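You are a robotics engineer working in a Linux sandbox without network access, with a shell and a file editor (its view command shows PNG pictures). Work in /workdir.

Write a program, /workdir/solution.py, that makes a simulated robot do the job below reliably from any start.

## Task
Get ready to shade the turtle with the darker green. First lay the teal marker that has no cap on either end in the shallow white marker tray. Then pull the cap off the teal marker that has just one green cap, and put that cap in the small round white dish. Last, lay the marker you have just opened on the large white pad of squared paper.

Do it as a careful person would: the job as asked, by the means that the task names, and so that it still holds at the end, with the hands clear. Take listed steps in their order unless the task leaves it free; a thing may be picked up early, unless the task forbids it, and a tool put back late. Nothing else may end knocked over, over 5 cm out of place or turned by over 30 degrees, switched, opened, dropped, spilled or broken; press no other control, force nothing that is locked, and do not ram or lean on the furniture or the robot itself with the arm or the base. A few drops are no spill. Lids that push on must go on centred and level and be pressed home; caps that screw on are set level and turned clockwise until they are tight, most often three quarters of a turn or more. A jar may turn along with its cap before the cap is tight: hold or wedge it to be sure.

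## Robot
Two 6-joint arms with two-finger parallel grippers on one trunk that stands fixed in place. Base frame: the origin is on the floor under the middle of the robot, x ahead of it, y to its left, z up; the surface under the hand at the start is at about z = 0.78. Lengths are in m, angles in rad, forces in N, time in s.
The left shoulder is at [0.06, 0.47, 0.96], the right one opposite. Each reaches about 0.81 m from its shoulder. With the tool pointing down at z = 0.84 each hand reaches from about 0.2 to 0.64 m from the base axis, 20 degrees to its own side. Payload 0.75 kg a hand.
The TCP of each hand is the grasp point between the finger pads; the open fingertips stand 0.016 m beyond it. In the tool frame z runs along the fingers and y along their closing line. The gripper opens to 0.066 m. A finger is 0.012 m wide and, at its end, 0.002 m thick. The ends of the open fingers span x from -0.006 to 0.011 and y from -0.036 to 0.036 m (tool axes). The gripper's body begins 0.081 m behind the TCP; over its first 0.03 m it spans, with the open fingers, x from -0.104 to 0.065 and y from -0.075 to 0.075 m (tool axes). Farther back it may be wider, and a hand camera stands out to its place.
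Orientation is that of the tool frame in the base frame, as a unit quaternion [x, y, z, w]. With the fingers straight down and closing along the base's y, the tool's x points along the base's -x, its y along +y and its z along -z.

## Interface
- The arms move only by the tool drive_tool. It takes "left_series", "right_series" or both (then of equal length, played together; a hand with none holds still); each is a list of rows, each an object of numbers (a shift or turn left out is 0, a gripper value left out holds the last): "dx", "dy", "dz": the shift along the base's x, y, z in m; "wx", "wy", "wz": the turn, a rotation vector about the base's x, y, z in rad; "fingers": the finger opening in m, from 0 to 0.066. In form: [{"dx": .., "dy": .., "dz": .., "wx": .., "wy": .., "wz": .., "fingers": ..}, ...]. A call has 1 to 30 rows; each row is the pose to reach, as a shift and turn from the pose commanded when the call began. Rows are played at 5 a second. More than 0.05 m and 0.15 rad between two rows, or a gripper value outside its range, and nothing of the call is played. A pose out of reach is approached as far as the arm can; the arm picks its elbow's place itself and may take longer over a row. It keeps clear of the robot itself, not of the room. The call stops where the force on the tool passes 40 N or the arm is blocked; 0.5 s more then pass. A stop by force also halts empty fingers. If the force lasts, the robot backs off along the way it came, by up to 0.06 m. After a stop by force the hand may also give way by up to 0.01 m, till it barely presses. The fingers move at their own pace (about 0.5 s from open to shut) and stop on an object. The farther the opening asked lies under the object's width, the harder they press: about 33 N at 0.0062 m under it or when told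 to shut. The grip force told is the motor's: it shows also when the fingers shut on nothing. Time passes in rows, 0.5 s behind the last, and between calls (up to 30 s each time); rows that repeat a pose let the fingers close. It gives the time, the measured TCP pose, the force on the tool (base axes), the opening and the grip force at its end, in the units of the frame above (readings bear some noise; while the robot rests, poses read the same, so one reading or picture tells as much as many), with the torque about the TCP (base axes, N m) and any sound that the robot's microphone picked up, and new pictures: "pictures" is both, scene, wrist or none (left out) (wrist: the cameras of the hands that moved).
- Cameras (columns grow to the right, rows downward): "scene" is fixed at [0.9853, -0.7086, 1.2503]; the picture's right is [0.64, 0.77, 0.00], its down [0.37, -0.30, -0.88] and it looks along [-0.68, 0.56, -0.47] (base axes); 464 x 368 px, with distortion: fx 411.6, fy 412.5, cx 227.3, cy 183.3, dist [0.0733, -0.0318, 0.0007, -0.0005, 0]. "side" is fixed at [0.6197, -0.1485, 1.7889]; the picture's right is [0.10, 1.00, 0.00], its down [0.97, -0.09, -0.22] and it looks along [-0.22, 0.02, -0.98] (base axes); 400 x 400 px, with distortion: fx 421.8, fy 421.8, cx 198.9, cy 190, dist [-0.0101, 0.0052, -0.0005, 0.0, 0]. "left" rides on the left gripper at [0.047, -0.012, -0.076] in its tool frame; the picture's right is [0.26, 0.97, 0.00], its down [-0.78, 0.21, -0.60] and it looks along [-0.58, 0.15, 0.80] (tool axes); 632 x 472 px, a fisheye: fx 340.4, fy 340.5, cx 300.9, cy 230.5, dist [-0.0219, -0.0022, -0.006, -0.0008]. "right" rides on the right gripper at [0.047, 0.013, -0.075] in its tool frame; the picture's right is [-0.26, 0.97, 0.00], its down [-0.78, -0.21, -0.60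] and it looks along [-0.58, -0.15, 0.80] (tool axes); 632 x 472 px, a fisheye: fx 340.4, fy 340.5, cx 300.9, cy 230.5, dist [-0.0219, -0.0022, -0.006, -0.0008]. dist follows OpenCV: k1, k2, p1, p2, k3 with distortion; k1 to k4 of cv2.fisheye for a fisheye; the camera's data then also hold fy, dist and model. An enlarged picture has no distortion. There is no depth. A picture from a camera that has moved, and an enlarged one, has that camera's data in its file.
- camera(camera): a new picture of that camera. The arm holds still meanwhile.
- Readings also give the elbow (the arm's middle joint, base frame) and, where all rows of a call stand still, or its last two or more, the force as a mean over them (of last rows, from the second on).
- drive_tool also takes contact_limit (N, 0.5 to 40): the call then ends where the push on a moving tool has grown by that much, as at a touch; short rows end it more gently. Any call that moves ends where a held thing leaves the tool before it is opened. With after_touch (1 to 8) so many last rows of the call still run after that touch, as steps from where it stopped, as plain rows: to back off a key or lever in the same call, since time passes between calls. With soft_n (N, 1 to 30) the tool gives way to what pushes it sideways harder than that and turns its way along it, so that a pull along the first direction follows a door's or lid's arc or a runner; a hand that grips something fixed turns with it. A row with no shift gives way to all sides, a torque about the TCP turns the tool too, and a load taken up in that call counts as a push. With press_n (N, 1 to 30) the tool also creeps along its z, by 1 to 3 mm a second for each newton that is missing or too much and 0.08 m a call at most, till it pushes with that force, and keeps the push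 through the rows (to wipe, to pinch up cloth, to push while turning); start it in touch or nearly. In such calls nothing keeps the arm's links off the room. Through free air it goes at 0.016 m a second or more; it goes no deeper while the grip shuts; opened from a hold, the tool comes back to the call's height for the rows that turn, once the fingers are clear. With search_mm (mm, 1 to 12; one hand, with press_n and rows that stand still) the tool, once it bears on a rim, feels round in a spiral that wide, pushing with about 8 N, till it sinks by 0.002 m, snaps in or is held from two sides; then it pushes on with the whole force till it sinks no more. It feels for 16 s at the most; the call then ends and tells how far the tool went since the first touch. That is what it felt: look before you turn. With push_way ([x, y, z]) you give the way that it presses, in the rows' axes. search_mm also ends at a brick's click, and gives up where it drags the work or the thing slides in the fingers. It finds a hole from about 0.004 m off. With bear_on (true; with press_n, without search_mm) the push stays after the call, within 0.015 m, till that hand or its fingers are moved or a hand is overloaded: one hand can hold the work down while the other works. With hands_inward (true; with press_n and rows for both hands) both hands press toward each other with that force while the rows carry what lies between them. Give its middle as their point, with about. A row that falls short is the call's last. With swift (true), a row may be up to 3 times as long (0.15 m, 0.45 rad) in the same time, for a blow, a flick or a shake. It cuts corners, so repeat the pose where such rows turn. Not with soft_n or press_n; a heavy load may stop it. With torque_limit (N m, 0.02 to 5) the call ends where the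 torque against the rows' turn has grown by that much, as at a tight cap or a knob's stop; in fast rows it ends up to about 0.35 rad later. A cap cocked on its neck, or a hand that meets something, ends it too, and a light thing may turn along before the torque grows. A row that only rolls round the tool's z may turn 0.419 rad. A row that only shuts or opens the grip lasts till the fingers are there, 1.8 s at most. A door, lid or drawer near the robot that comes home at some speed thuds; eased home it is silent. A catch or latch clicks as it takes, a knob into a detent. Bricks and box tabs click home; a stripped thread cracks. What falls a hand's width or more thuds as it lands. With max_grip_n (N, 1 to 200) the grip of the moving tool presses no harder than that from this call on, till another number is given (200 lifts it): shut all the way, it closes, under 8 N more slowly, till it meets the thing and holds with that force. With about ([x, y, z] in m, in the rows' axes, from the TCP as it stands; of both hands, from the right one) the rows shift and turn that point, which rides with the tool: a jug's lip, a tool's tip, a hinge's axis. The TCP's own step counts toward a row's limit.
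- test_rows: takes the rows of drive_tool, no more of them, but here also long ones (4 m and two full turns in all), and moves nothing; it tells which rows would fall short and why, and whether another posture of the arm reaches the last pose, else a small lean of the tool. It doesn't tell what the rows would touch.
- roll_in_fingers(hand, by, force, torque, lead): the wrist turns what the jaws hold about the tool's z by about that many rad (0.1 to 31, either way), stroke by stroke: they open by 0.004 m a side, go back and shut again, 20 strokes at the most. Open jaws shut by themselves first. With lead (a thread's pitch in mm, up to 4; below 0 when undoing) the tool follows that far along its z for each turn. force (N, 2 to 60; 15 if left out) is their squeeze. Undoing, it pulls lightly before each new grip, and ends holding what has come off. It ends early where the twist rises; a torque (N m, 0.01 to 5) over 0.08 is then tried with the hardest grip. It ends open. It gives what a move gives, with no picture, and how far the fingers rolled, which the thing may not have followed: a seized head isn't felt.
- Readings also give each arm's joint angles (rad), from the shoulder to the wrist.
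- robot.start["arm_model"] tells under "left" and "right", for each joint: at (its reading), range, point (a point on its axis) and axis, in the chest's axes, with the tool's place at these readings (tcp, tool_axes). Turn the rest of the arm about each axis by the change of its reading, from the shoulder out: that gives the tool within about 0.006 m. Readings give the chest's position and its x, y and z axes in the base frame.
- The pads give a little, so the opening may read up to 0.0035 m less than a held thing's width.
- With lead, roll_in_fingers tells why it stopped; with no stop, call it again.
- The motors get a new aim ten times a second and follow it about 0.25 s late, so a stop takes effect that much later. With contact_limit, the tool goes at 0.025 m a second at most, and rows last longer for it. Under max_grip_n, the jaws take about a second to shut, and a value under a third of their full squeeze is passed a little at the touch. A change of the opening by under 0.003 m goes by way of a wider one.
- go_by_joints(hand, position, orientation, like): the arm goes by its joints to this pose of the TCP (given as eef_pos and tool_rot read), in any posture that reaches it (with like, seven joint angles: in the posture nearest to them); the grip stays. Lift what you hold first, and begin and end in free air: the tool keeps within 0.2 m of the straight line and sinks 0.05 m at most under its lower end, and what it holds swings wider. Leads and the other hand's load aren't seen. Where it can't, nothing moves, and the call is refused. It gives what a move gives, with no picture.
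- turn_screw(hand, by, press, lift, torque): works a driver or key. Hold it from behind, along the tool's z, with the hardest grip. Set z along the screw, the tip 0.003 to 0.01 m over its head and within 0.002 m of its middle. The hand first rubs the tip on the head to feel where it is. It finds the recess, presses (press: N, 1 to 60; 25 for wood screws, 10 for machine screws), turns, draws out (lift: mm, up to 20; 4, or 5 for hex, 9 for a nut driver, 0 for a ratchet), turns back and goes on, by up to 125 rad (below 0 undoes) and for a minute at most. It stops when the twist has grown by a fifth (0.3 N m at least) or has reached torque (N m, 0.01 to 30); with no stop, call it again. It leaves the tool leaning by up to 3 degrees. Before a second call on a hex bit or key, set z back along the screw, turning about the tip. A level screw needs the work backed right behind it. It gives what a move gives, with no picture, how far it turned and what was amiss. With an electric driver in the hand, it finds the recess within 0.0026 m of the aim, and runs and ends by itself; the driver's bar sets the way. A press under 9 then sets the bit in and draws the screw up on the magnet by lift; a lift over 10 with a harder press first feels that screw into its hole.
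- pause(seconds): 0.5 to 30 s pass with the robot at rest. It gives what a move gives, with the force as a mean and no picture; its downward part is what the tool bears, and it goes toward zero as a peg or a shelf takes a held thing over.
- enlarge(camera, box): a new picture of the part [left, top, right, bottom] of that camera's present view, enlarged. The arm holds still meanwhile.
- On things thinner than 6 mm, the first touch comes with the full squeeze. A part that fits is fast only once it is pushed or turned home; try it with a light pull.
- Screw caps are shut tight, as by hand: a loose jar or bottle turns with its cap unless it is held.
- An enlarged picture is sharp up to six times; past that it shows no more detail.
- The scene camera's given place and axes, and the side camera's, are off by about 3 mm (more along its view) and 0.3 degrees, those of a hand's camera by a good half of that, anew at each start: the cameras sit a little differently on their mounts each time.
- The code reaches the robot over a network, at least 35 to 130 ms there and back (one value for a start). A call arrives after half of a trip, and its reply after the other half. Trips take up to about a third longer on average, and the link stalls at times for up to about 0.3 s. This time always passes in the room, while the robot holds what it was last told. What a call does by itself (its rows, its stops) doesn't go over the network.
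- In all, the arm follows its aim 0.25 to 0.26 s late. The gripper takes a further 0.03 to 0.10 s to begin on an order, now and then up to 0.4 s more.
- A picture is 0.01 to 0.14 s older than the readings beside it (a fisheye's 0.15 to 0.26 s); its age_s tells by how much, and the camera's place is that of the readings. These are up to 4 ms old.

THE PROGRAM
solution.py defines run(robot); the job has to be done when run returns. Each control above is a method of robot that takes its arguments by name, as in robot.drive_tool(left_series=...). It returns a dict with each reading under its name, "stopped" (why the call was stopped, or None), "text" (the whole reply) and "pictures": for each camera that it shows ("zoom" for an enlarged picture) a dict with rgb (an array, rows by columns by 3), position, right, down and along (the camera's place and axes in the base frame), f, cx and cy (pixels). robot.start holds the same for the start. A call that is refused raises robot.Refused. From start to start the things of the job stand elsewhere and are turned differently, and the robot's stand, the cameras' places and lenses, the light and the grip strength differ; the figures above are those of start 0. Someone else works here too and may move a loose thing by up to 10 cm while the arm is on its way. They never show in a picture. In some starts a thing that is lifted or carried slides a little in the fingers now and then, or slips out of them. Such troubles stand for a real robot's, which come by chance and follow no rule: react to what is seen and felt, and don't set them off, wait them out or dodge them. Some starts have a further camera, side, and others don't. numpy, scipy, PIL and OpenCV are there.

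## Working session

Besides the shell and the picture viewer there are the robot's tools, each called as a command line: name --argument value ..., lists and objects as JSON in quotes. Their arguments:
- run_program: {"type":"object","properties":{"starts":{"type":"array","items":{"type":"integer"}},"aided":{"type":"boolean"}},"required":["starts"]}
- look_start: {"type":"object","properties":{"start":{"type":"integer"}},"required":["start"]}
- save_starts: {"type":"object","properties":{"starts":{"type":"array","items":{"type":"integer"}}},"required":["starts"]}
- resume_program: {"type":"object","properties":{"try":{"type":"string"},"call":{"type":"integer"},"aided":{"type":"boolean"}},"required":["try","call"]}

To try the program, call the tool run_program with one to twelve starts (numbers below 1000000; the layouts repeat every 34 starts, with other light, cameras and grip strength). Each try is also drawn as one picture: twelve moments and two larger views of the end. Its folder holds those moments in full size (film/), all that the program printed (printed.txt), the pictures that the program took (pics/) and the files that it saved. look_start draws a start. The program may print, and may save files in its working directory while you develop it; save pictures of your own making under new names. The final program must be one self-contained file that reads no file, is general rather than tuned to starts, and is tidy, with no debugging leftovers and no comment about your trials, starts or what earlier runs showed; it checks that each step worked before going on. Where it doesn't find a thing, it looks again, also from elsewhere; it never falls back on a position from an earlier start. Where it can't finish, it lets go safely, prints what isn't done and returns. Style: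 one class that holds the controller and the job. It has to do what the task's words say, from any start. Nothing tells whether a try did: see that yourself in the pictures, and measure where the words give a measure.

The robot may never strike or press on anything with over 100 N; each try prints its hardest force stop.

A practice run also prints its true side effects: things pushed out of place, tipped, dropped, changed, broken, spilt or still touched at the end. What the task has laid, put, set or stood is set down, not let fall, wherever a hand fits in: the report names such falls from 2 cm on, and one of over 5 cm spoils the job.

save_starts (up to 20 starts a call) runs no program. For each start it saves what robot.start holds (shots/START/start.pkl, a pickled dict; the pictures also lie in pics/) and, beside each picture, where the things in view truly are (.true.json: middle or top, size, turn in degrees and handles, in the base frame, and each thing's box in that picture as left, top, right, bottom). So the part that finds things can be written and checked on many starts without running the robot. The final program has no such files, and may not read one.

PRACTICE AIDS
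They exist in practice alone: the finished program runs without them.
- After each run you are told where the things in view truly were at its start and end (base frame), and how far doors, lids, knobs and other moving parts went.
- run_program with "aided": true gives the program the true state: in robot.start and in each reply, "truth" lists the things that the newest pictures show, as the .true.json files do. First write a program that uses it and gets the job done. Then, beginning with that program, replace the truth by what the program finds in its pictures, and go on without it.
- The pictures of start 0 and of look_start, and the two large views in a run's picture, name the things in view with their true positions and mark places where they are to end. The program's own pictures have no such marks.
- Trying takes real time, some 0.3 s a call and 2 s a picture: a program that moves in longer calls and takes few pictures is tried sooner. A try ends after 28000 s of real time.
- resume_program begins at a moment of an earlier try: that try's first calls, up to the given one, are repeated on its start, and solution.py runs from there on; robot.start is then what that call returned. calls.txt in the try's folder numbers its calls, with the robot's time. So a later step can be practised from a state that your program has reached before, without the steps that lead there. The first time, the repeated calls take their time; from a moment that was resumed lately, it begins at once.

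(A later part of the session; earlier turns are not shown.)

run_program --starts '[26,27,28,29,30,31]' --aided true

```text
start 26: the program ran to its end; ended at 466 s after 218 calls; force stops 0; side effects: none; picture: runs/013_start26/film.png
truly, at the start (base frame, m): light green marker middle [0.32, -0.185, 0.786], turned 0.0 degrees; marker tray top [0.33, -0.42, 0.782], turned 90.0 degrees; dark green marker middle [0.4, -0.065, 0.787], turned 0.0 degrees; dark green brush tip cap middle [0.4, -0.018, 0.787], turned 0.0 degrees; bead dish top [0.32, 0.064, 0.787], turned 10.0 degrees; grid paper pad middle [0.544, -0.174, 0.782], turned -175.0 degrees; bead dish middle [0.32, 0.064, 0.797], turned 10.0 degrees; sky blue marker middle [0.313, -0.422, 0.791], turned 89.0 degrees; sky blue brush tip cap middle [0.266, -0.421, 0.791], turned 89.0 degrees; marker tray middle [0.33, -0.42, 0.786], turned 90.0 degrees; sky blue fine tip cap middle [0.39, -0.423, 0.791], turned -91.0 degrees; pink marker middle [0.315, -0.461, 0.791], turned 90.0 degrees; pink brush tip cap middle [0.268, -0.461, 0.791], turned 90.0 degrees; pink fine tip cap middle [0.392, -0.461, 0.791], turned -90.0 degrees; yellow marker middle [0.317, -0.5, 0.791], turned 91.0 degrees; turtle card strip middle [0.576, -0.165, 0.784]
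truly, at the end (base frame, m): light green marker middle [0.319, -0.382, 0.79], turned -91.0 degrees; marker tray top [0.33, -0.424, 0.782], turned 91.0 degrees; dark green marker middle [0.505, -0.153, 0.79], turned -19.0 degrees; dark green brush tip cap middle [0.319, 0.062, 0.794], turned 3.0 degrees; bead dish top [0.32, 0.064, 0.787], turned 10.0 degrees; grid paper pad middle [0.545, -0.174, 0.782], turned -174.0 degrees; sky blue fine tip cap middle [0.39, -0.426, 0.791], turned -90.0 degrees; pink fine tip cap middle [0.393, -0.464, 0.791], turned -89.0 degrees; sky blue marker middle [0.313, -0.426, 0.791], turned 90.0 degrees; pink marker middle [0.316, -0.465, 0.791], turned 91.0 degrees; marker tray middle [0.33, -0.424, 0.786], turned 91.0 degrees; yellow fine tip cap middle [0.395, -0.502, 0.791], turned -88.0 degrees; yellow marker middle [0.318, -0.504, 0.791], turned 92.0 degrees; sky blue brush tip cap middle [0.266, -0.426, 0.791], turned 90.0 degrees; pink brush tip cap middle [0.269, -0.465, 0.791], turned 91.0 degrees; yellow brush tip cap middle [0.271, -0.506, 0.791], turned 92.0 degrees
truly, parts that move: spray button slides from 0 (shut) to 6 (open) mm: -0 at the start, -0 to -0 on the way, -0 at the end; turtle stamp case lid turns from 0 (shut) to 178 (open) degrees: -0 at the start, -0 to -0 on the way, -0 at the end
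FAULTS {'bare marker': 0.8, 'opened marker': 0.59} {'bare marker': 0, 'tray': 1}
The bare marker has slipped out of the right hand.
Setback: a move was cut short.
The opened marker has slipped out of the right hand.
Setback: a move was cut short.
The job is done.

start 27: the program ran to its end; ended at 539 s after 255 calls; force stops 0; side effects: none; picture: runs/013_start27/film.png
truly, at the start (base frame, m): light green marker middle [0.32, -0.185, 0.786], turned 0.0 degrees; marker tray top [0.33, -0.42, 0.782], turned 90.0 degrees; dark green marker middle [0.4, -0.065, 0.787], turned 0.0 degrees; dark green brush tip cap middle [0.4, -0.018, 0.787], turned 0.0 degrees; bead dish top [0.25, -0.007, 0.787], turned 3.0 degrees; grid paper pad middle [0.563, -0.278, 0.782], turned 168.0 degrees; bead dish middle [0.25, -0.007, 0.797], turned 3.0 degrees; sky blue marker middle [0.313, -0.422, 0.791], turned 89.0 degrees; sky blue fine tip cap middle [0.39, -0.423, 0.791], turned -91.0 degrees; marker tray middle [0.33, -0.42, 0.786], turned 90.0 degrees; sky blue brush tip cap middle [0.266, -0.421, 0.791], turned 89.0 degrees; pink marker middle [0.315, -0.461, 0.791], turned 90.0 degrees; pink fine tip cap middle [0.392, -0.461, 0.791], turned -90.0 degrees; pink brush tip cap middle [0.268, -0.461, 0.791], turned 90.0 degrees; yellow marker middle [0.317, -0.5, 0.791], turned 91.0 degrees; yellow fine tip cap middle [0.394, -0.499, 0.791], turned -89.0 degrees
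truly, at the end (base frame, m): light green marker middle [0.34, -0.367, 0.79], turned -90.0 degrees; marker tray top [0.33, -0.42, 0.782], turned 90.0 degrees; dark green marker middle [0.526, -0.246, 0.79], turned -35.0 degrees; dark green brush tip cap middle [0.248, -0.006, 0.794], turned -2.0 degrees; bead dish top [0.25, -0.007, 0.787], turned 3.0 degrees; grid paper pad middle [0.563, -0.278, 0.782], turned 168.0 degrees; sky blue fine tip cap middle [0.39, -0.423, 0.791], turned -91.0 degrees; pink fine tip cap middle [0.392, -0.461, 0.791], turned -90.0 degrees; sky blue marker middle [0.313, -0.422, 0.791], turned 89.0 degrees; pink marker middle [0.315, -0.461, 0.791], turned 90.0 degrees; marker tray middle [0.33, -0.42, 0.786], turned 90.0 degrees; yellow fine tip cap middle [0.394, -0.499, 0.791], turned -89.0 degrees; yellow marker middle [0.317, -0.5, 0.791], turned 91.0 degrees; sky blue brush tip cap middle [0.266, -0.421, 0.791], turned 89.0 degrees; pink brush tip cap middle [0.268, -0.461, 0.791], turned 90.0 degrees; yellow brush tip cap middle [0.27, -0.501, 0.791], turned 91.0 degrees
truly, parts that move: spray button slides from 0 (shut) to 6 (open) mm: -0 at the start, -0 to -0 on the way, -0 at the end; turtle stamp case lid turns from 0 (shut) to 178 (open) degrees: -0 at the start, -0 to -0 on the way, -0 at the end
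FAULTS {'bare marker': 0.68, 'capped marker': 0.21, 'cap': 0.21} {'bare marker': 2, 'pad': 0}
The bare marker has slipped out of the right hand.
Setback: a move was cut short.
The capped marker has slipped out of the right hand.
Setback: a move was cut short.
The cap has slipped out of the left hand.
Setback: a move was cut short.
The job is done.

start 28: the program ran to its end; ended at 543 s after 286 calls; force stops 0; side effects: none; picture: runs/013_start28/film.png
truly, at the start (base frame, m): light green marker middle [0.32, -0.185, 0.786], turned 0.0 degrees; marker tray top [0.33, -0.42, 0.782], turned 90.0 degrees; dark green marker middle [0.4, -0.065, 0.787], turned 0.0 degrees; dark green brush tip cap middle [0.4, -0.018, 0.787], turned 0.0 degrees; bead dish top [0.291, 0.014, 0.787], turned -125.0 degrees; grid paper pad middle [0.556, -0.262, 0.782], turned -22.0 degrees; bead dish middle [0.291, 0.014, 0.797], turned -125.0 degrees; sky blue marker middle [0.313, -0.422, 0.791], turned 89.0 degrees; sky blue fine tip cap middle [0.39, -0.423, 0.791], turned -91.0 degrees; marker tray middle [0.33, -0.42, 0.786], turned 90.0 degrees; sky blue brush tip cap middle [0.266, -0.421, 0.791], turned 89.0 degrees; pink marker middle [0.315, -0.461, 0.791], turned 90.0 degrees; pink fine tip cap middle [0.392, -0.461, 0.791], turned -90.0 degrees; pink brush tip cap middle [0.268, -0.461, 0.791], turned 90.0 degrees; turtle card strip middle [0.523, -0.255, 0.784]; yellow marker middle [0.317, -0.5, 0.791], turned 91.0 degrees
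truly, at the end (base frame, m): light green marker middle [0.312, -0.369, 0.79], turned 90.0 degrees; marker tray top [0.33, -0.42, 0.782], turned 90.0 degrees; dark green marker middle [0.382, -0.222, 0.787], turned 154.0 degrees; dark green brush tip cap middle [0.335, -0.024, 0.787], turned 70.0 degrees; bead dish top [0.283, -0.003, 0.787], turned -136.0 degrees; grid paper pad middle [0.556, -0.262, 0.782], turned -22.0 degrees; sky blue fine tip cap middle [0.39, -0.423, 0.791], turned -91.0 degrees; pink fine tip cap middle [0.392, -0.461, 0.791], turned -90.0 degrees; sky blue marker middle [0.313, -0.422, 0.791], turned 89.0 degrees; pink marker middle [0.315, -0.461, 0.791], turned 90.0 degrees; marker tray middle [0.33, -0.42, 0.786], turned 90.0 degrees; yellow fine tip cap middle [0.394, -0.499, 0.791], turned -89.0 degrees; yellow marker middle [0.317, -0.5, 0.791], turned 91.0 degrees; sky blue brush tip cap middle [0.266, -0.421, 0.791], turned 89.0 degrees; pink brush tip cap middle [0.268, -0.461, 0.791], turned 90.0 degrees; yellow brush tip cap middle [0.27, -0.501, 0.791], turned 91.0 degrees
truly, parts that move: spray button slides from 0 (shut) to 6 (open) mm: -0 at the start, -0 to -0 on the way, -0 at the end
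FAULTS {'capped marker': 0.81, 'cap': 0.35, 'opened marker': 0.82} {'bare marker': 0, 'pad': 2, 'dish': 1}
The opened marker has slipped out of the right hand.
Setback: a move was cut short.
The cap has slipped out of the left hand.
Setback: a move was cut short.
Setback: the left hand has missed the cap.
Setback: the left hand can't settle on the cap.
Setback: the left hand can't settle on the cap.
Setback: the left hand can't settle on the cap.
Setback: the left hand can't settle on the cap.
Giving up: too many setbacks.
Not done: put the cap in the dish; lay the opened marker on the pad.

start 29: the program ran to its end; ended at 391 s after 184 calls; force stops 0; side effects: none; picture: runs/013_start29/film.png
truly, at the start (base frame, m): light green marker middle [0.37, -0.235, 0.786], turned 0.0 degrees; marker tray top [0.38, -0.47, 0.782], turned 90.0 degrees; dark green marker middle [0.45, -0.115, 0.787], turned 0.0 degrees; dark green brush tip cap middle [0.45, -0.068, 0.787], turned 0.0 degrees; bead dish top [0.339, 0.105, 0.787], turned 156.0 degrees; grid paper pad middle [0.617, -0.278, 0.782], turned -91.0 degrees; bead dish middle [0.339, 0.105, 0.797], turned 156.0 degrees; sky blue marker middle [0.363, -0.472, 0.791], turned 89.0 degrees; sky blue fine tip cap middle [0.44, -0.473, 0.791], turned -91.0 degrees; marker tray middle [0.38, -0.47, 0.786], turned 90.0 degrees; sky blue brush tip cap middle [0.316, -0.471, 0.791], turned 89.0 degrees; pink marker middle [0.365, -0.511, 0.791], turned 90.0 degrees; pink fine tip cap middle [0.442, -0.511, 0.791], turned -90.0 degrees; pink brush tip cap middle [0.318, -0.511, 0.791], turned 90.0 degrees; yellow marker middle [0.367, -0.55, 0.791], turned 91.0 degrees; yellow fine tip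 cap middle [0.444, -0.549, 0.791], turned -89.0 degrees
truly, at the end (base frame, m): light green marker middle [0.399, -0.392, 0.79], turned 82.0 degrees; marker tray top [0.38, -0.47, 0.782], turned 90.0 degrees; dark green marker middle [0.564, -0.26, 0.79], turned 7.0 degrees; dark green brush tip cap middle [0.338, 0.103, 0.794], turned 0.0 degrees; bead dish top [0.339, 0.105, 0.787], turned 156.0 degrees; grid paper pad middle [0.617, -0.278, 0.782], turned -91.0 degrees; sky blue marker middle [0.363, -0.472, 0.791], turned 89.0 degrees; sky blue fine tip cap middle [0.44, -0.473, 0.791], turned -91.0 degrees; marker tray middle [0.38, -0.47, 0.786], turned 90.0 degrees; sky blue brush tip cap middle [0.316, -0.471, 0.791], turned 89.0 degrees; pink marker middle [0.365, -0.511, 0.791], turned 90.0 degrees; pink fine tip cap middle [0.442, -0.511, 0.791], turned -90.0 degrees; pink brush tip cap middle [0.318, -0.511, 0.791], turned 90.0 degrees; yellow marker middle [0.367, -0.55, 0.791], turned 91.0 degrees; yellow fine tip cap middle [0.444, -0.549, 0.791], turned -89.0 degrees; yellow brush tip cap middle [0.32, -0.551, 0.791], turned 91.0 degrees
truly, parts that move: spray button slides from 0 (shut) to 6 (open) mm: -0 at the start, -0 to -0 on the way, -0 at the end; turtle stamp case lid turns from 0 (shut) to 178 (open) degrees: -0 at the start, -0 to -0 on the way, -0 at the end
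FAULTS {'bare marker': 0.62, 'cap': 0.56} {'capped marker': 1, 'tray': 0, 'pad': 0, 'dish': 1}
The bare marker has slipped out of the right hand.
Setback: a move was cut short.
The cap has slipped out of the left hand.
Setback: a move was cut short.
The job is done.

start 30: the program ran to its end; ended at 693 s after 387 calls; force stops 0; side effects: none; picture: runs/013_start30/film.png
truly, at the start (base frame, m): light green marker middle [0.32, -0.185, 0.786], turned 0.0 degrees; marker tray top [0.33, -0.42, 0.782], turned 90.0 degrees; dark green marker middle [0.4, -0.065, 0.787], turned 0.0 degrees; dark green brush tip cap middle [0.4, -0.018, 0.787], turned 0.0 degrees; bead dish top [0.286, 0.005, 0.787], turned -107.0 degrees; grid paper pad middle [0.552, -0.321, 0.782], turned 164.0 degrees; bead dish middle [0.286, 0.005, 0.797], turned -107.0 degrees; sky blue fine tip cap middle [0.39, -0.423, 0.791], turned -91.0 degrees; pink fine tip cap middle [0.392, -0.461, 0.791], turned -90.0 degrees; sky blue marker middle [0.313, -0.422, 0.791], turned 89.0 degrees; pink marker middle [0.315, -0.461, 0.791], turned 90.0 degrees; yellow fine tip cap middle [0.394, -0.499, 0.791], turned -89.0 degrees; marker tray middle [0.33, -0.42, 0.786], turned 90.0 degrees; yellow marker middle [0.317, -0.5, 0.791], turned 91.0 degrees; sky blue brush tip cap middle [0.266, -0.421, 0.791], turned 89.0 degrees; pink brush tip cap middle [0.268, -0.461, 0.791], turned 90.0 degrees
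truly, at the end (base frame, m): light green marker middle [0.347, -0.367, 0.792], turned 90.0 degrees; marker tray top [0.33, -0.42, 0.782], turned 90.0 degrees; dark green marker middle [0.399, -0.064, 0.786], turned -1.0 degrees; dark green brush tip cap middle [0.353, -0.038, 0.787], turned -114.0 degrees; bead dish top [0.311, -0.019, 0.787], turned -90.0 degrees; grid paper pad middle [0.552, -0.321, 0.782], turned 164.0 degrees; sky blue fine tip cap middle [0.39, -0.423, 0.791], turned -91.0 degrees; pink fine tip cap middle [0.392, -0.461, 0.791], turned -90.0 degrees; spray button middle [0.53, 0.375, 0.892], slid to -0.0 (shut 0.0, open 0.006); sky blue marker middle [0.313, -0.422, 0.791], turned 89.0 degrees; pink marker middle [0.315, -0.461, 0.791], turned 90.0 degrees; yellow fine tip cap middle [0.394, -0.499, 0.791], turned -89.0 degrees; marker tray middle [0.33, -0.42, 0.786], turned 90.0 degrees; yellow marker middle [0.317, -0.5, 0.791], turned 91.0 degrees; sky blue brush tip cap middle [0.266, -0.421, 0.791], turned 89.0 degrees; pink brush tip cap middle [0.268, -0.461, 0.791], turned 90.0 degrees
truly, parts that move: spray button slides from 0 (shut) to 6 (open) mm: -0 at the start, -0 to -0 on the way, -0 at the end
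FAULTS {'bare marker': 0.19, 'cap': 0.49} {'capped marker': 2, 'tray': 1, 'dish': 2}
The bare marker has slipped out of the right hand.
Setback: a move was cut short.
The cap has slipped out of the left hand.
Setback: a move was cut short.
Setback: the left hand can't settle on the cap.
Setback: the left hand can't settle on the cap.
Setback: the left hand can't settle on the cap.
Setback: the left hand can't settle on the cap.
Setback: the left hand can't settle on the cap.
Setback: the left hand can't settle on the cap.
Giving up: too many setbacks.
Not done: put the cap in the dish; lay the opened marker on the pad.

start 31: the program ran to its end; ended at 470 s after 214 calls; force stops 0; side effects: none; picture: runs/013_start31/film.png
truly, at the start (base frame, m): light green marker middle [0.32, -0.185, 0.786], turned 0.0 degrees; marker tray top [0.33, -0.42, 0.782], turned 90.0 degrees; dark green marker middle [0.4, -0.065, 0.787], turned 0.0 degrees; dark green brush tip cap middle [0.4, -0.018, 0.787], turned 0.0 degrees; bead dish top [0.354, 0.148, 0.787], turned -113.0 degrees; grid paper pad middle [0.556, -0.21, 0.782], turned -160.0 degrees; bead dish middle [0.354, 0.148, 0.797], turned -113.0 degrees; sky blue marker middle [0.313, -0.422, 0.791], turned 89.0 degrees; sky blue brush tip cap middle [0.266, -0.421, 0.791], turned 89.0 degrees; marker tray middle [0.33, -0.42, 0.786], turned 90.0 degrees; sky blue fine tip cap middle [0.39, -0.423, 0.791], turned -91.0 degrees; pink marker middle [0.315, -0.461, 0.791], turned 90.0 degrees; pink brush tip cap middle [0.268, -0.461, 0.791], turned 90.0 degrees; pink fine tip cap middle [0.392, -0.461, 0.791], turned -90.0 degrees; yellow marker middle [0.317, -0.5, 0.791], turned 91.0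 degrees; yellow brush tip cap middle [0.27, -0.501, 0.791], turned 91.0 degrees
truly, at the end (base frame, m): light green marker middle [0.345, -0.366, 0.791], turned 13.0 degrees; marker tray top [0.33, -0.42, 0.782], turned 90.0 degrees; dark green marker middle [0.535, -0.174, 0.79], turned -34.0 degrees; dark green brush tip cap middle [0.354, 0.149, 0.794], turned 2.0 degrees; bead dish top [0.353, 0.149, 0.787], turned -112.0 degrees; grid paper pad middle [0.556, -0.21, 0.782], turned -160.0 degrees; sky blue fine tip cap middle [0.39, -0.423, 0.791], turned -91.0 degrees; pink fine tip cap middle [0.392, -0.461, 0.791], turned -90.0 degrees; sky blue marker middle [0.313, -0.422, 0.791], turned 89.0 degrees; pink marker middle [0.315, -0.461, 0.791], turned 90.0 degrees; marker tray middle [0.33, -0.42, 0.786], turned 90.0 degrees; yellow fine tip cap middle [0.394, -0.499, 0.791], turned -89.0 degrees; yellow marker middle [0.317, -0.5, 0.791], turned 91.0 degrees; sky blue brush tip cap middle [0.266, -0.421, 0.791], turned 89.0 degrees; pink brush tip cap middle [0.268, -0.461, 0.791], turned 90.0 degrees; bead dish middle [0.353, 0.149, 0.797], turned -112.0 degrees
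truly, parts that move: spray button slides from 0 (shut) to 6 (open) mm: -0 at the start, -0 to -0 on the way, -0 at the end; turtle stamp case lid turns from 0 (shut) to 178 (open) degrees: -0 at the start, -0 to -0 on the way, -0 at the end
FAULTS {'bare marker': 0.28, 'opened marker': 0.36} {'tray': 1}
The bare marker has slipped out of the right hand.
Setback: a move was cut short.
The opened marker has slipped out of the right hand.
Setback: a move was cut short.
The job is done.
```

```bash
cd /workdir/dev && for s in 28 30; do echo "=== $s"; awk '/FAULT drop cap /{f=1} f' ../runs/013_start$s/log.txt | grep -v "^      cand" | cut -c1-170 | head -48; done
```

```text
=== 28
##### FAULT drop cap [356.7  13.8 827.7]
##### The cap has slipped out of the left hand.
##### Setback: a move was cut short.
   move left [354.8  13.8 883.5] yaw -90 err [-2.5 -1.5  0.5] 0.4 F [-0.7, -0.3, -9.2] op 0.0 t 245.9
   fingers left 0.066 0.0659 0.1
look 34 left call 118 [353.4  11.6 887.6] [282.0, 0.14, 0.21] off [-0.7 -0.3 -0.1  2.4 -0.6  0.4] loc [0.1 0.1 0.1]
  identify cap [34] 0.14 0.3s FOUND m0.89 s1.00 ERR [ 1.1 -1.7 -0.5] true yaw 0.0 tilt 90
look 35 left call 120 [353.9  11.1 889.5] [293.0, 0.13, 0.34] off [-0.7 -0.3 -0.2  2.4 -0.6  0.4] loc [ 0.  -0.   0.3]
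  identify dish [35] 0.14 0.0s FOUND m0.95 s0.82 ERR [ 1.8 -1.1  0. ] true yaw -125.0 tilt 0
   fingers left 0.034 0.0338 0.0
   move left [346.1  14.8 861.5] yaw -90 err [2.  0.4 0.5] 0.5 F [3.1, -2.8, 5.8] op 0.0338 t 258.7
   move left [346.1  14.8 853.5] yaw -90 err [-0.5  0.4 -0.2] 0.2 F [3.0, -1.6, 4.2] op 0.0338 t 260.6
look 36 left call 125 [345.2  15.1 852.7] [156.0, 0.13, 0.33] off [-0.7 -0.3 -0.2  2.4 -0.6  0.4] loc [-0.2 -0.1  0.1]
  identify cap [36] 0.14 0.5s FOUND m0.86 s0.89 ERR [ 0.5 -1.4 -0.5] true yaw 0.0 tilt 90
   move left [345.5  15.1 819.5] yaw -90 err [ 0.   0.6 -0.5] 0.4 F [0.3, -0.6, 5.0] op 0.0338 t 265.9
   move left [345.5  15.1 811.5] yaw -90 err [-1.3 -1.   2.1] 0.4 F [2.2, -2.9, 5.4] op 0.0338 t 267.5
look 37 left call 129 [344.   14.1 813.2] [88.0, 0.18, 1.0] off [-0.7 -0.3 -0.2  2.4 -0.6  0.4] loc [-0.4 -0.3  0.2]
  identify cap [37] 0.14 0.3s FOUND m0.94 s0.80 ERR [ 1.1 -1.4 -0.5] true yaw 0.0 tilt 90
   move left [346.1  15.1 791.5] yaw -90 err [ 3.3  2.  -1.2] 0.3 F [0.2, -0.3, 6.3] op 0.0337 t 272.1
   move left [346.1  15.1 783.5] yaw -90 err [2.4 0.2 4.3] 0.4 F [-4.6, 13.8, 9.4] op 0.0339 t 273.7
look 38 left call 133 [347.6  14.8 786.9] [40.0, 0.13, 0.97] off [-0.7 -0.3 -0.3  2.4 -0.6  0.4] loc [-0.5 -0.3 -0. ]
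  identify cap [38] 0.14 0.3s FOUND m0.83 s0.85 ERR [ 1.8 -1.7 -0.5] true yaw 0.0 tilt 90
   TRUTH-MOVED dark green brush tip cap [0.354, 0.014, 0.787] 0.0 -> [0.351, 0.01, 0.789] 1.0
   fingers left 0.0 0.0225 31.5
   fingers left 0.034 0.0335 0.1
##### Setback: the left hand has missed the cap.
   move left [346.8  13.8 883.5] yaw -90 err [-3.2 -1.2 -4.9] 0.4 F [0.0, -0.8, -8.5] op 0.0335 t 288.0
   fingers left 0.066 0.0656 0.0
look 39 left call 139 [344.5  12.7 880.6] [256.0, 0.14, 0.14] off [-0.7 -0.3 -0.3  2.4 -0.6  0.4] loc [0.  0.1 0.2]
  identify cap [39] 0.14 0.7s FOUND m0.89 s1.00 ERR [ 2.  -0.8 -0.5] true yaw 0.0 tilt 90
look 40 left call 141 [345.   12.4 882.4] [265.0, 0.12, 0.17] off [-0.7 -0.3 -0.2  2.4 -0.6  0.4] loc [0.1 0.2 0.1]
  identify dish [40] 0.14 0.0s FOUND m0.94 s0.83 ERR [ 2.1 -1.1  0. ] true yaw -132.0 tilt 0
   fingers left 0.034 0.0335 0.1
   move left [343.   10.7 861.5] yaw -90 err [-0.3 -0.6  1.1] 0.3 F [1.6, -0.8, 5.9] op 0.0335 t 300.4
   move left [343.   10.7 853.5] yaw -90 err [-0.1 -1.1  0.6] 0.3 F [1.3, -2.9, 5.9] op 0.0335 t 302.2
look 41 left call 146 [342.4   9.2 853.8] [160.0, 0.15, 0.5] off [-0.7 -0.3 -0.3  2.4 -0.6  0.4] loc [-0.2 -0.2  0.3]
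  identify cap [41] 0.14 0.4s FOUND m0.86 s0.88 ERR [ 1.4 -1.2 -0.5] true yaw 0.0 tilt 90
   move left [342.4  10.3 819.5] yaw -90 err [-0.5  1.8 -0.3] 0.2 F [2.4, -2.7, 6.0] op 0.0335 t 307.5
   move left [342.4  10.3 811.5] yaw -90 err [-0.4 -2.  -0.6] 0.3 F [-8.4, 12.7, 3.1] op 0.0335 t 309.2
look 42 left call 150 [341.9   8.  811. ] [88.0, 0.2, 0.56] off [-0.7 -0.3 -0.3  2.4 -0.6  0.4] loc [-0.3 -0.1  0.2]
  identify cap [42] 0.14 0.3s FOUND m0.93 s0.82 ERR [ 1.4 -1.2 -0.5] true yaw 0.0 tilt 90
   move left [342.4  10.3 791.5] yaw -90 err [ 1.4 -0.1  4.6] 0.6 F [2.1, -2.8, 8.3] op 0.0337 t 313.7
   move left [342.4  10.3 783.5] yaw -90 err [ 2.1 -0.8  5.5] 0.5 F [-8.2, 12.9, 13.6] op 0.0338 t 315.6
look 43 left call 154 [344.4   8.7 788.7] [48.0, 0.19, 1.37] off [-0.7 -0.3 -0.3  2.4 -0.6  0.4] loc [-0.5 -0.5 -0.1]
  identify cap [43] 0.14 0.6s FOUND m0.84 s0.83 ERR [ 2.3 -0.8 -0.5] true yaw 0.0 tilt 90
   TRUTH-MOVED dark green brush tip cap [0.351, 0.007, 0.787] 0.0 -> [0.352, 0.002, 0.787] -3.0
   move left [344.5   8.3 783.5] yaw -94 err [ 1.1 -3.9  4.7] 0.7 F [-11.2, 14.5, 16.0] op 0.0344 t 319.7
look 44 left call 157 [345.8   4.3 788.1] [43.0, 0.17, 0.8] off [-0.7 -0.2 -0.3  2.4 -0.5  0.4] loc [-0.5 -0.2 -0.1]
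=== 30
##### FAULT drop cap [336.1 -24.5 830.1]
##### The cap has slipped out of the left hand.
##### Setback: a move was cut short.
   move left [345.3 -28.1 883.5] yaw -90 err [ 0.9  1.3 -1.3] 0.3 F [-1.3, -0.4, -8.5] op 0.0 t 299.9
   fingers left 0.066 0.0658 0.2
look 41 left call 150 [346.9 -26.8 885.5] [184.0, 0.22, 1.54] off [-1.6 -0.4  0.3  2.7  2.1 -1.2] loc [-0.4  0.4  0.1]
  identify cap [41] 0.14 0.3s FOUND m0.92 s1.00 ERR [-1.3  3.3 -0.5] true yaw -1.0 tilt 90
look 42 left call 152 [347.3 -26.9 886.6] [188.0, 0.23, 1.14] off [-1.6 -0.4  0.4  2.7  2.1 -1.2] loc [-0.3  0.4  0.1]
  identify dish [42] 0.14 0.1s FOUND m0.93 s0.66 ERR [-1.   2.4  0. ] true yaw -107.0 tilt 0
   fingers left 0.034 0.0341 0.0
   move left [326.  -24.2 870. ] yaw -99 err [-1.6  0.2  0.2] 0.2 F [1.4, -0.8, 4.4] op 0.0341 t 311.3
   move left [326.  -24.2 861.5] yaw -99 err [ 0.   1.1 -0.9] 0.5 F [-1.6, 2.1, 4.9] op 0.0341 t 312.9
   move left [326.  -24.2 853.5] yaw -99 err [ 0.5 -1.9  0.8] 0.3 F [2.3, -2.5, 6.0] op 0.0341 t 314.6
look 43 left call 158 [326.1 -26.6 854.2] [91.0, 0.21, 1.18] off [-1.6 -0.4  0.4  2.7  2.1 -1.2] loc [-0.4 -0.1  0.3]
  identify cap [43] 0.14 0.6s FOUND m0.89 s0.91 ERR [-1.3  3.3 -0.5] true yaw -1.0 tilt 90
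   move left [325.9 -24.2 819.5] yaw -99 err [ 0.1  0.4 -0.9] 0.3 F [0.5, 1.1, 4.9] op 0.0341 t 319.3
   move left [325.9 -24.2 811.5] yaw -99 err [-0.2  0.2 -0.1] 0.4 F [-9.3, 14.1, 1.9] op 0.0341 t 320.9
look 44 left call 162 [325.9 -24.4 811.7] [53.0, 0.31, 1.13] off [-1.6 -0.4  0.4  2.7  2.1 -1.2] loc [-0.5  0.1  0.2]
  identify cap [44] 0.14 0.3s FOUND m0.91 s0.86 ERR [-1.3  2.7 -0.5] true yaw -1.0 tilt 90
   move left [325.9 -24.8 791.5] yaw -99 err [0.8 0.1 1.6] 0.4 F [1.3, -1.9, 4.6] op 0.0341 t 325.2
   move left [325.9 -24.8 783.5] yaw -99 err [-0.6  0.3  4.4] 0.5 F [-4.3, 8.1, 8.9] op 0.0341 t 327.0
look 45 left call 166 [325.3 -25.  787.8] [30.0, 0.17, 2.16] off [-1.6 -0.4  0.3  2.7  2.1 -1.2] loc [-0.6 -0.1  0. ]
  identify cap [45] 0.14 0.4s FOUND m0.77 s0.77 ERR [ 1.5  1.5 -0.5] true yaw -10.0 tilt 90
   move left [325.3 -25.  870. ] yaw -99 err [ 1.2 -1.3 -5.3] 0.4 F [0.4, -2.1, -8.5] op 0.034 t 332.5
   move left [329.  -23.6 870. ] yaw -122 err [-0.9  0.5  0.7] 0.3 F [-12.5, 16.8, -1.1] op 0.034 t 334.7
   move left [329.  -23.6 819.5] yaw -122 err [ 0.4  1.6 -0.7] 0.5 F [-1.6, 0.3, 4.1] op 0.034 t 337.2
   move left [329.  -23.6 811.5] yaw -122 err [-0.4  0.1 -0.3] 0.3 F [2.3, -2.5, 4.9] op 0.034 t 338.8
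look 46 left call 172 [328.8 -23.6 810.4] [48.0, 0.28, 0.77] off [-1.6 -0.4  0.3  2.7  2.1 -1.2] loc [-0.3 -0.2 -0.3]
  identify cap [46] 0.14 0.3s FOUND m0.90 s0.90 ERR [-0.8  3.4 -0.5] true yaw -10.0 tilt 90
   move left [325.8 -24.7 811.5] yaw -108 err [-0.7 -0.8 -2.1] 0.1 F [12.7, -15.8, -5.4] op 0.034 t 343.2
look 47 left call 175 [325.  -25.3 809.7] [46.0, 0.45, 0.26] off [-1.6 -0.4  0.3  2.7  2.1 -1.2] loc [-0.2 -0.  -0.1]
  identify cap [47] 0.14 0.3s FOUND m0.91 s0.77 ERR [-0.8  3.4 -0.5] true yaw -10.0 tilt 90
   move left [325.8 -24.7 791.5] yaw -108 err [-0.2 -0.7  3.1] 0.4 F [-2.8, 3.2, 5.7] op 0.034 t 347.3
   TRUTH-MOVED dark green brush tip cap [0.336, -0.031, 0.787] -10.0 -> [0.34, -0.032, 0.789] -10.0
   move left [325.8 -24.7 783.5] yaw -108 err [ 5.4 -1.7  9. ] 1.3 F [-1.2, 5.5, 10.7] op 0.0348 t 349.1
look 48 left call 179 [331.1 -26.7 792.1] [40.0, 0.19, 1.16] off [-1.6 -0.4  0.3  2.7  2.1 -1.2] loc [-0.5 -0.2 -0. ]
  identify cap [48] 0.14 1.0s FOUND m0.78 s0.84 ERR [-1.2  2.9 -2.5] true yaw -10.0 tilt 90
   TRUTH-MOVED dark green brush tip cap [0.34, -0.032, 0.789] -10.0 -> [0.339, -0.036, 0.787] -27.0
   move left [330.7 -25.4 783.5] yaw -114 err [-1.3 -3.7  4. ] 0.6 F [-9.5, 13.6, 11.7] op 0.035 t 353.3
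look 49 left call 182 [329.4 -29.3 787.6] [32.0, 0.18, 1.26] off [-1.6 -0.4  0.3  2.7  2.1 -1.2] loc [-0.6 -0.2  0. ]
  identify cap [49] 0.14 0.5s FOUND m0.78 s0.76 ERR [ 0.6  1.5 -0.5] true yaw -28.0 tilt 90
   TRUTH-MOVED dark green brush tip cap [0.339, -0.036, 0.787] -28.0 -> [0.334, -0.031, 0.787] -114.0
   move left [329.4 -29.3 870. ] yaw -113 err [ -3.5   6.6 -12.1] 1.8 F [0.4, -1.2, -8.4] op 0.034 t 358.8
   move left [333.1 -28.3 870. ] yaw -133 err [-0.2 -1.2 -0.5] 0.3 F [-14.4, 18.3, -1.2] op 0.034 t 361.0
   move left [333.1 -28.3 819.5] yaw -133 err [ 2.2  1.7 -0.6] 0.4 F [1.4, -3.5, 4.5] op 0.034 t 363.4
   move left [333.1 -28.3 811.5] yaw -133 err [-2.  -0.1 -0.9] 0.4 F [1.8, -2.0, 4.8] op 0.034 t 365.1
look 50 left call 188 [331.  -28.8 810. ] [54.0, 0.21, 1.46] off [-1.6 -0.4  0.3  2.7  2.1 -1.2] loc [-0.4 -0.6 -0.2]
  identify cap [50] 0.14 0.3s FOUND m0.94 s0.95 ERR [-0.7  2.8 -0.5] true yaw -114.0 tilt 90
```

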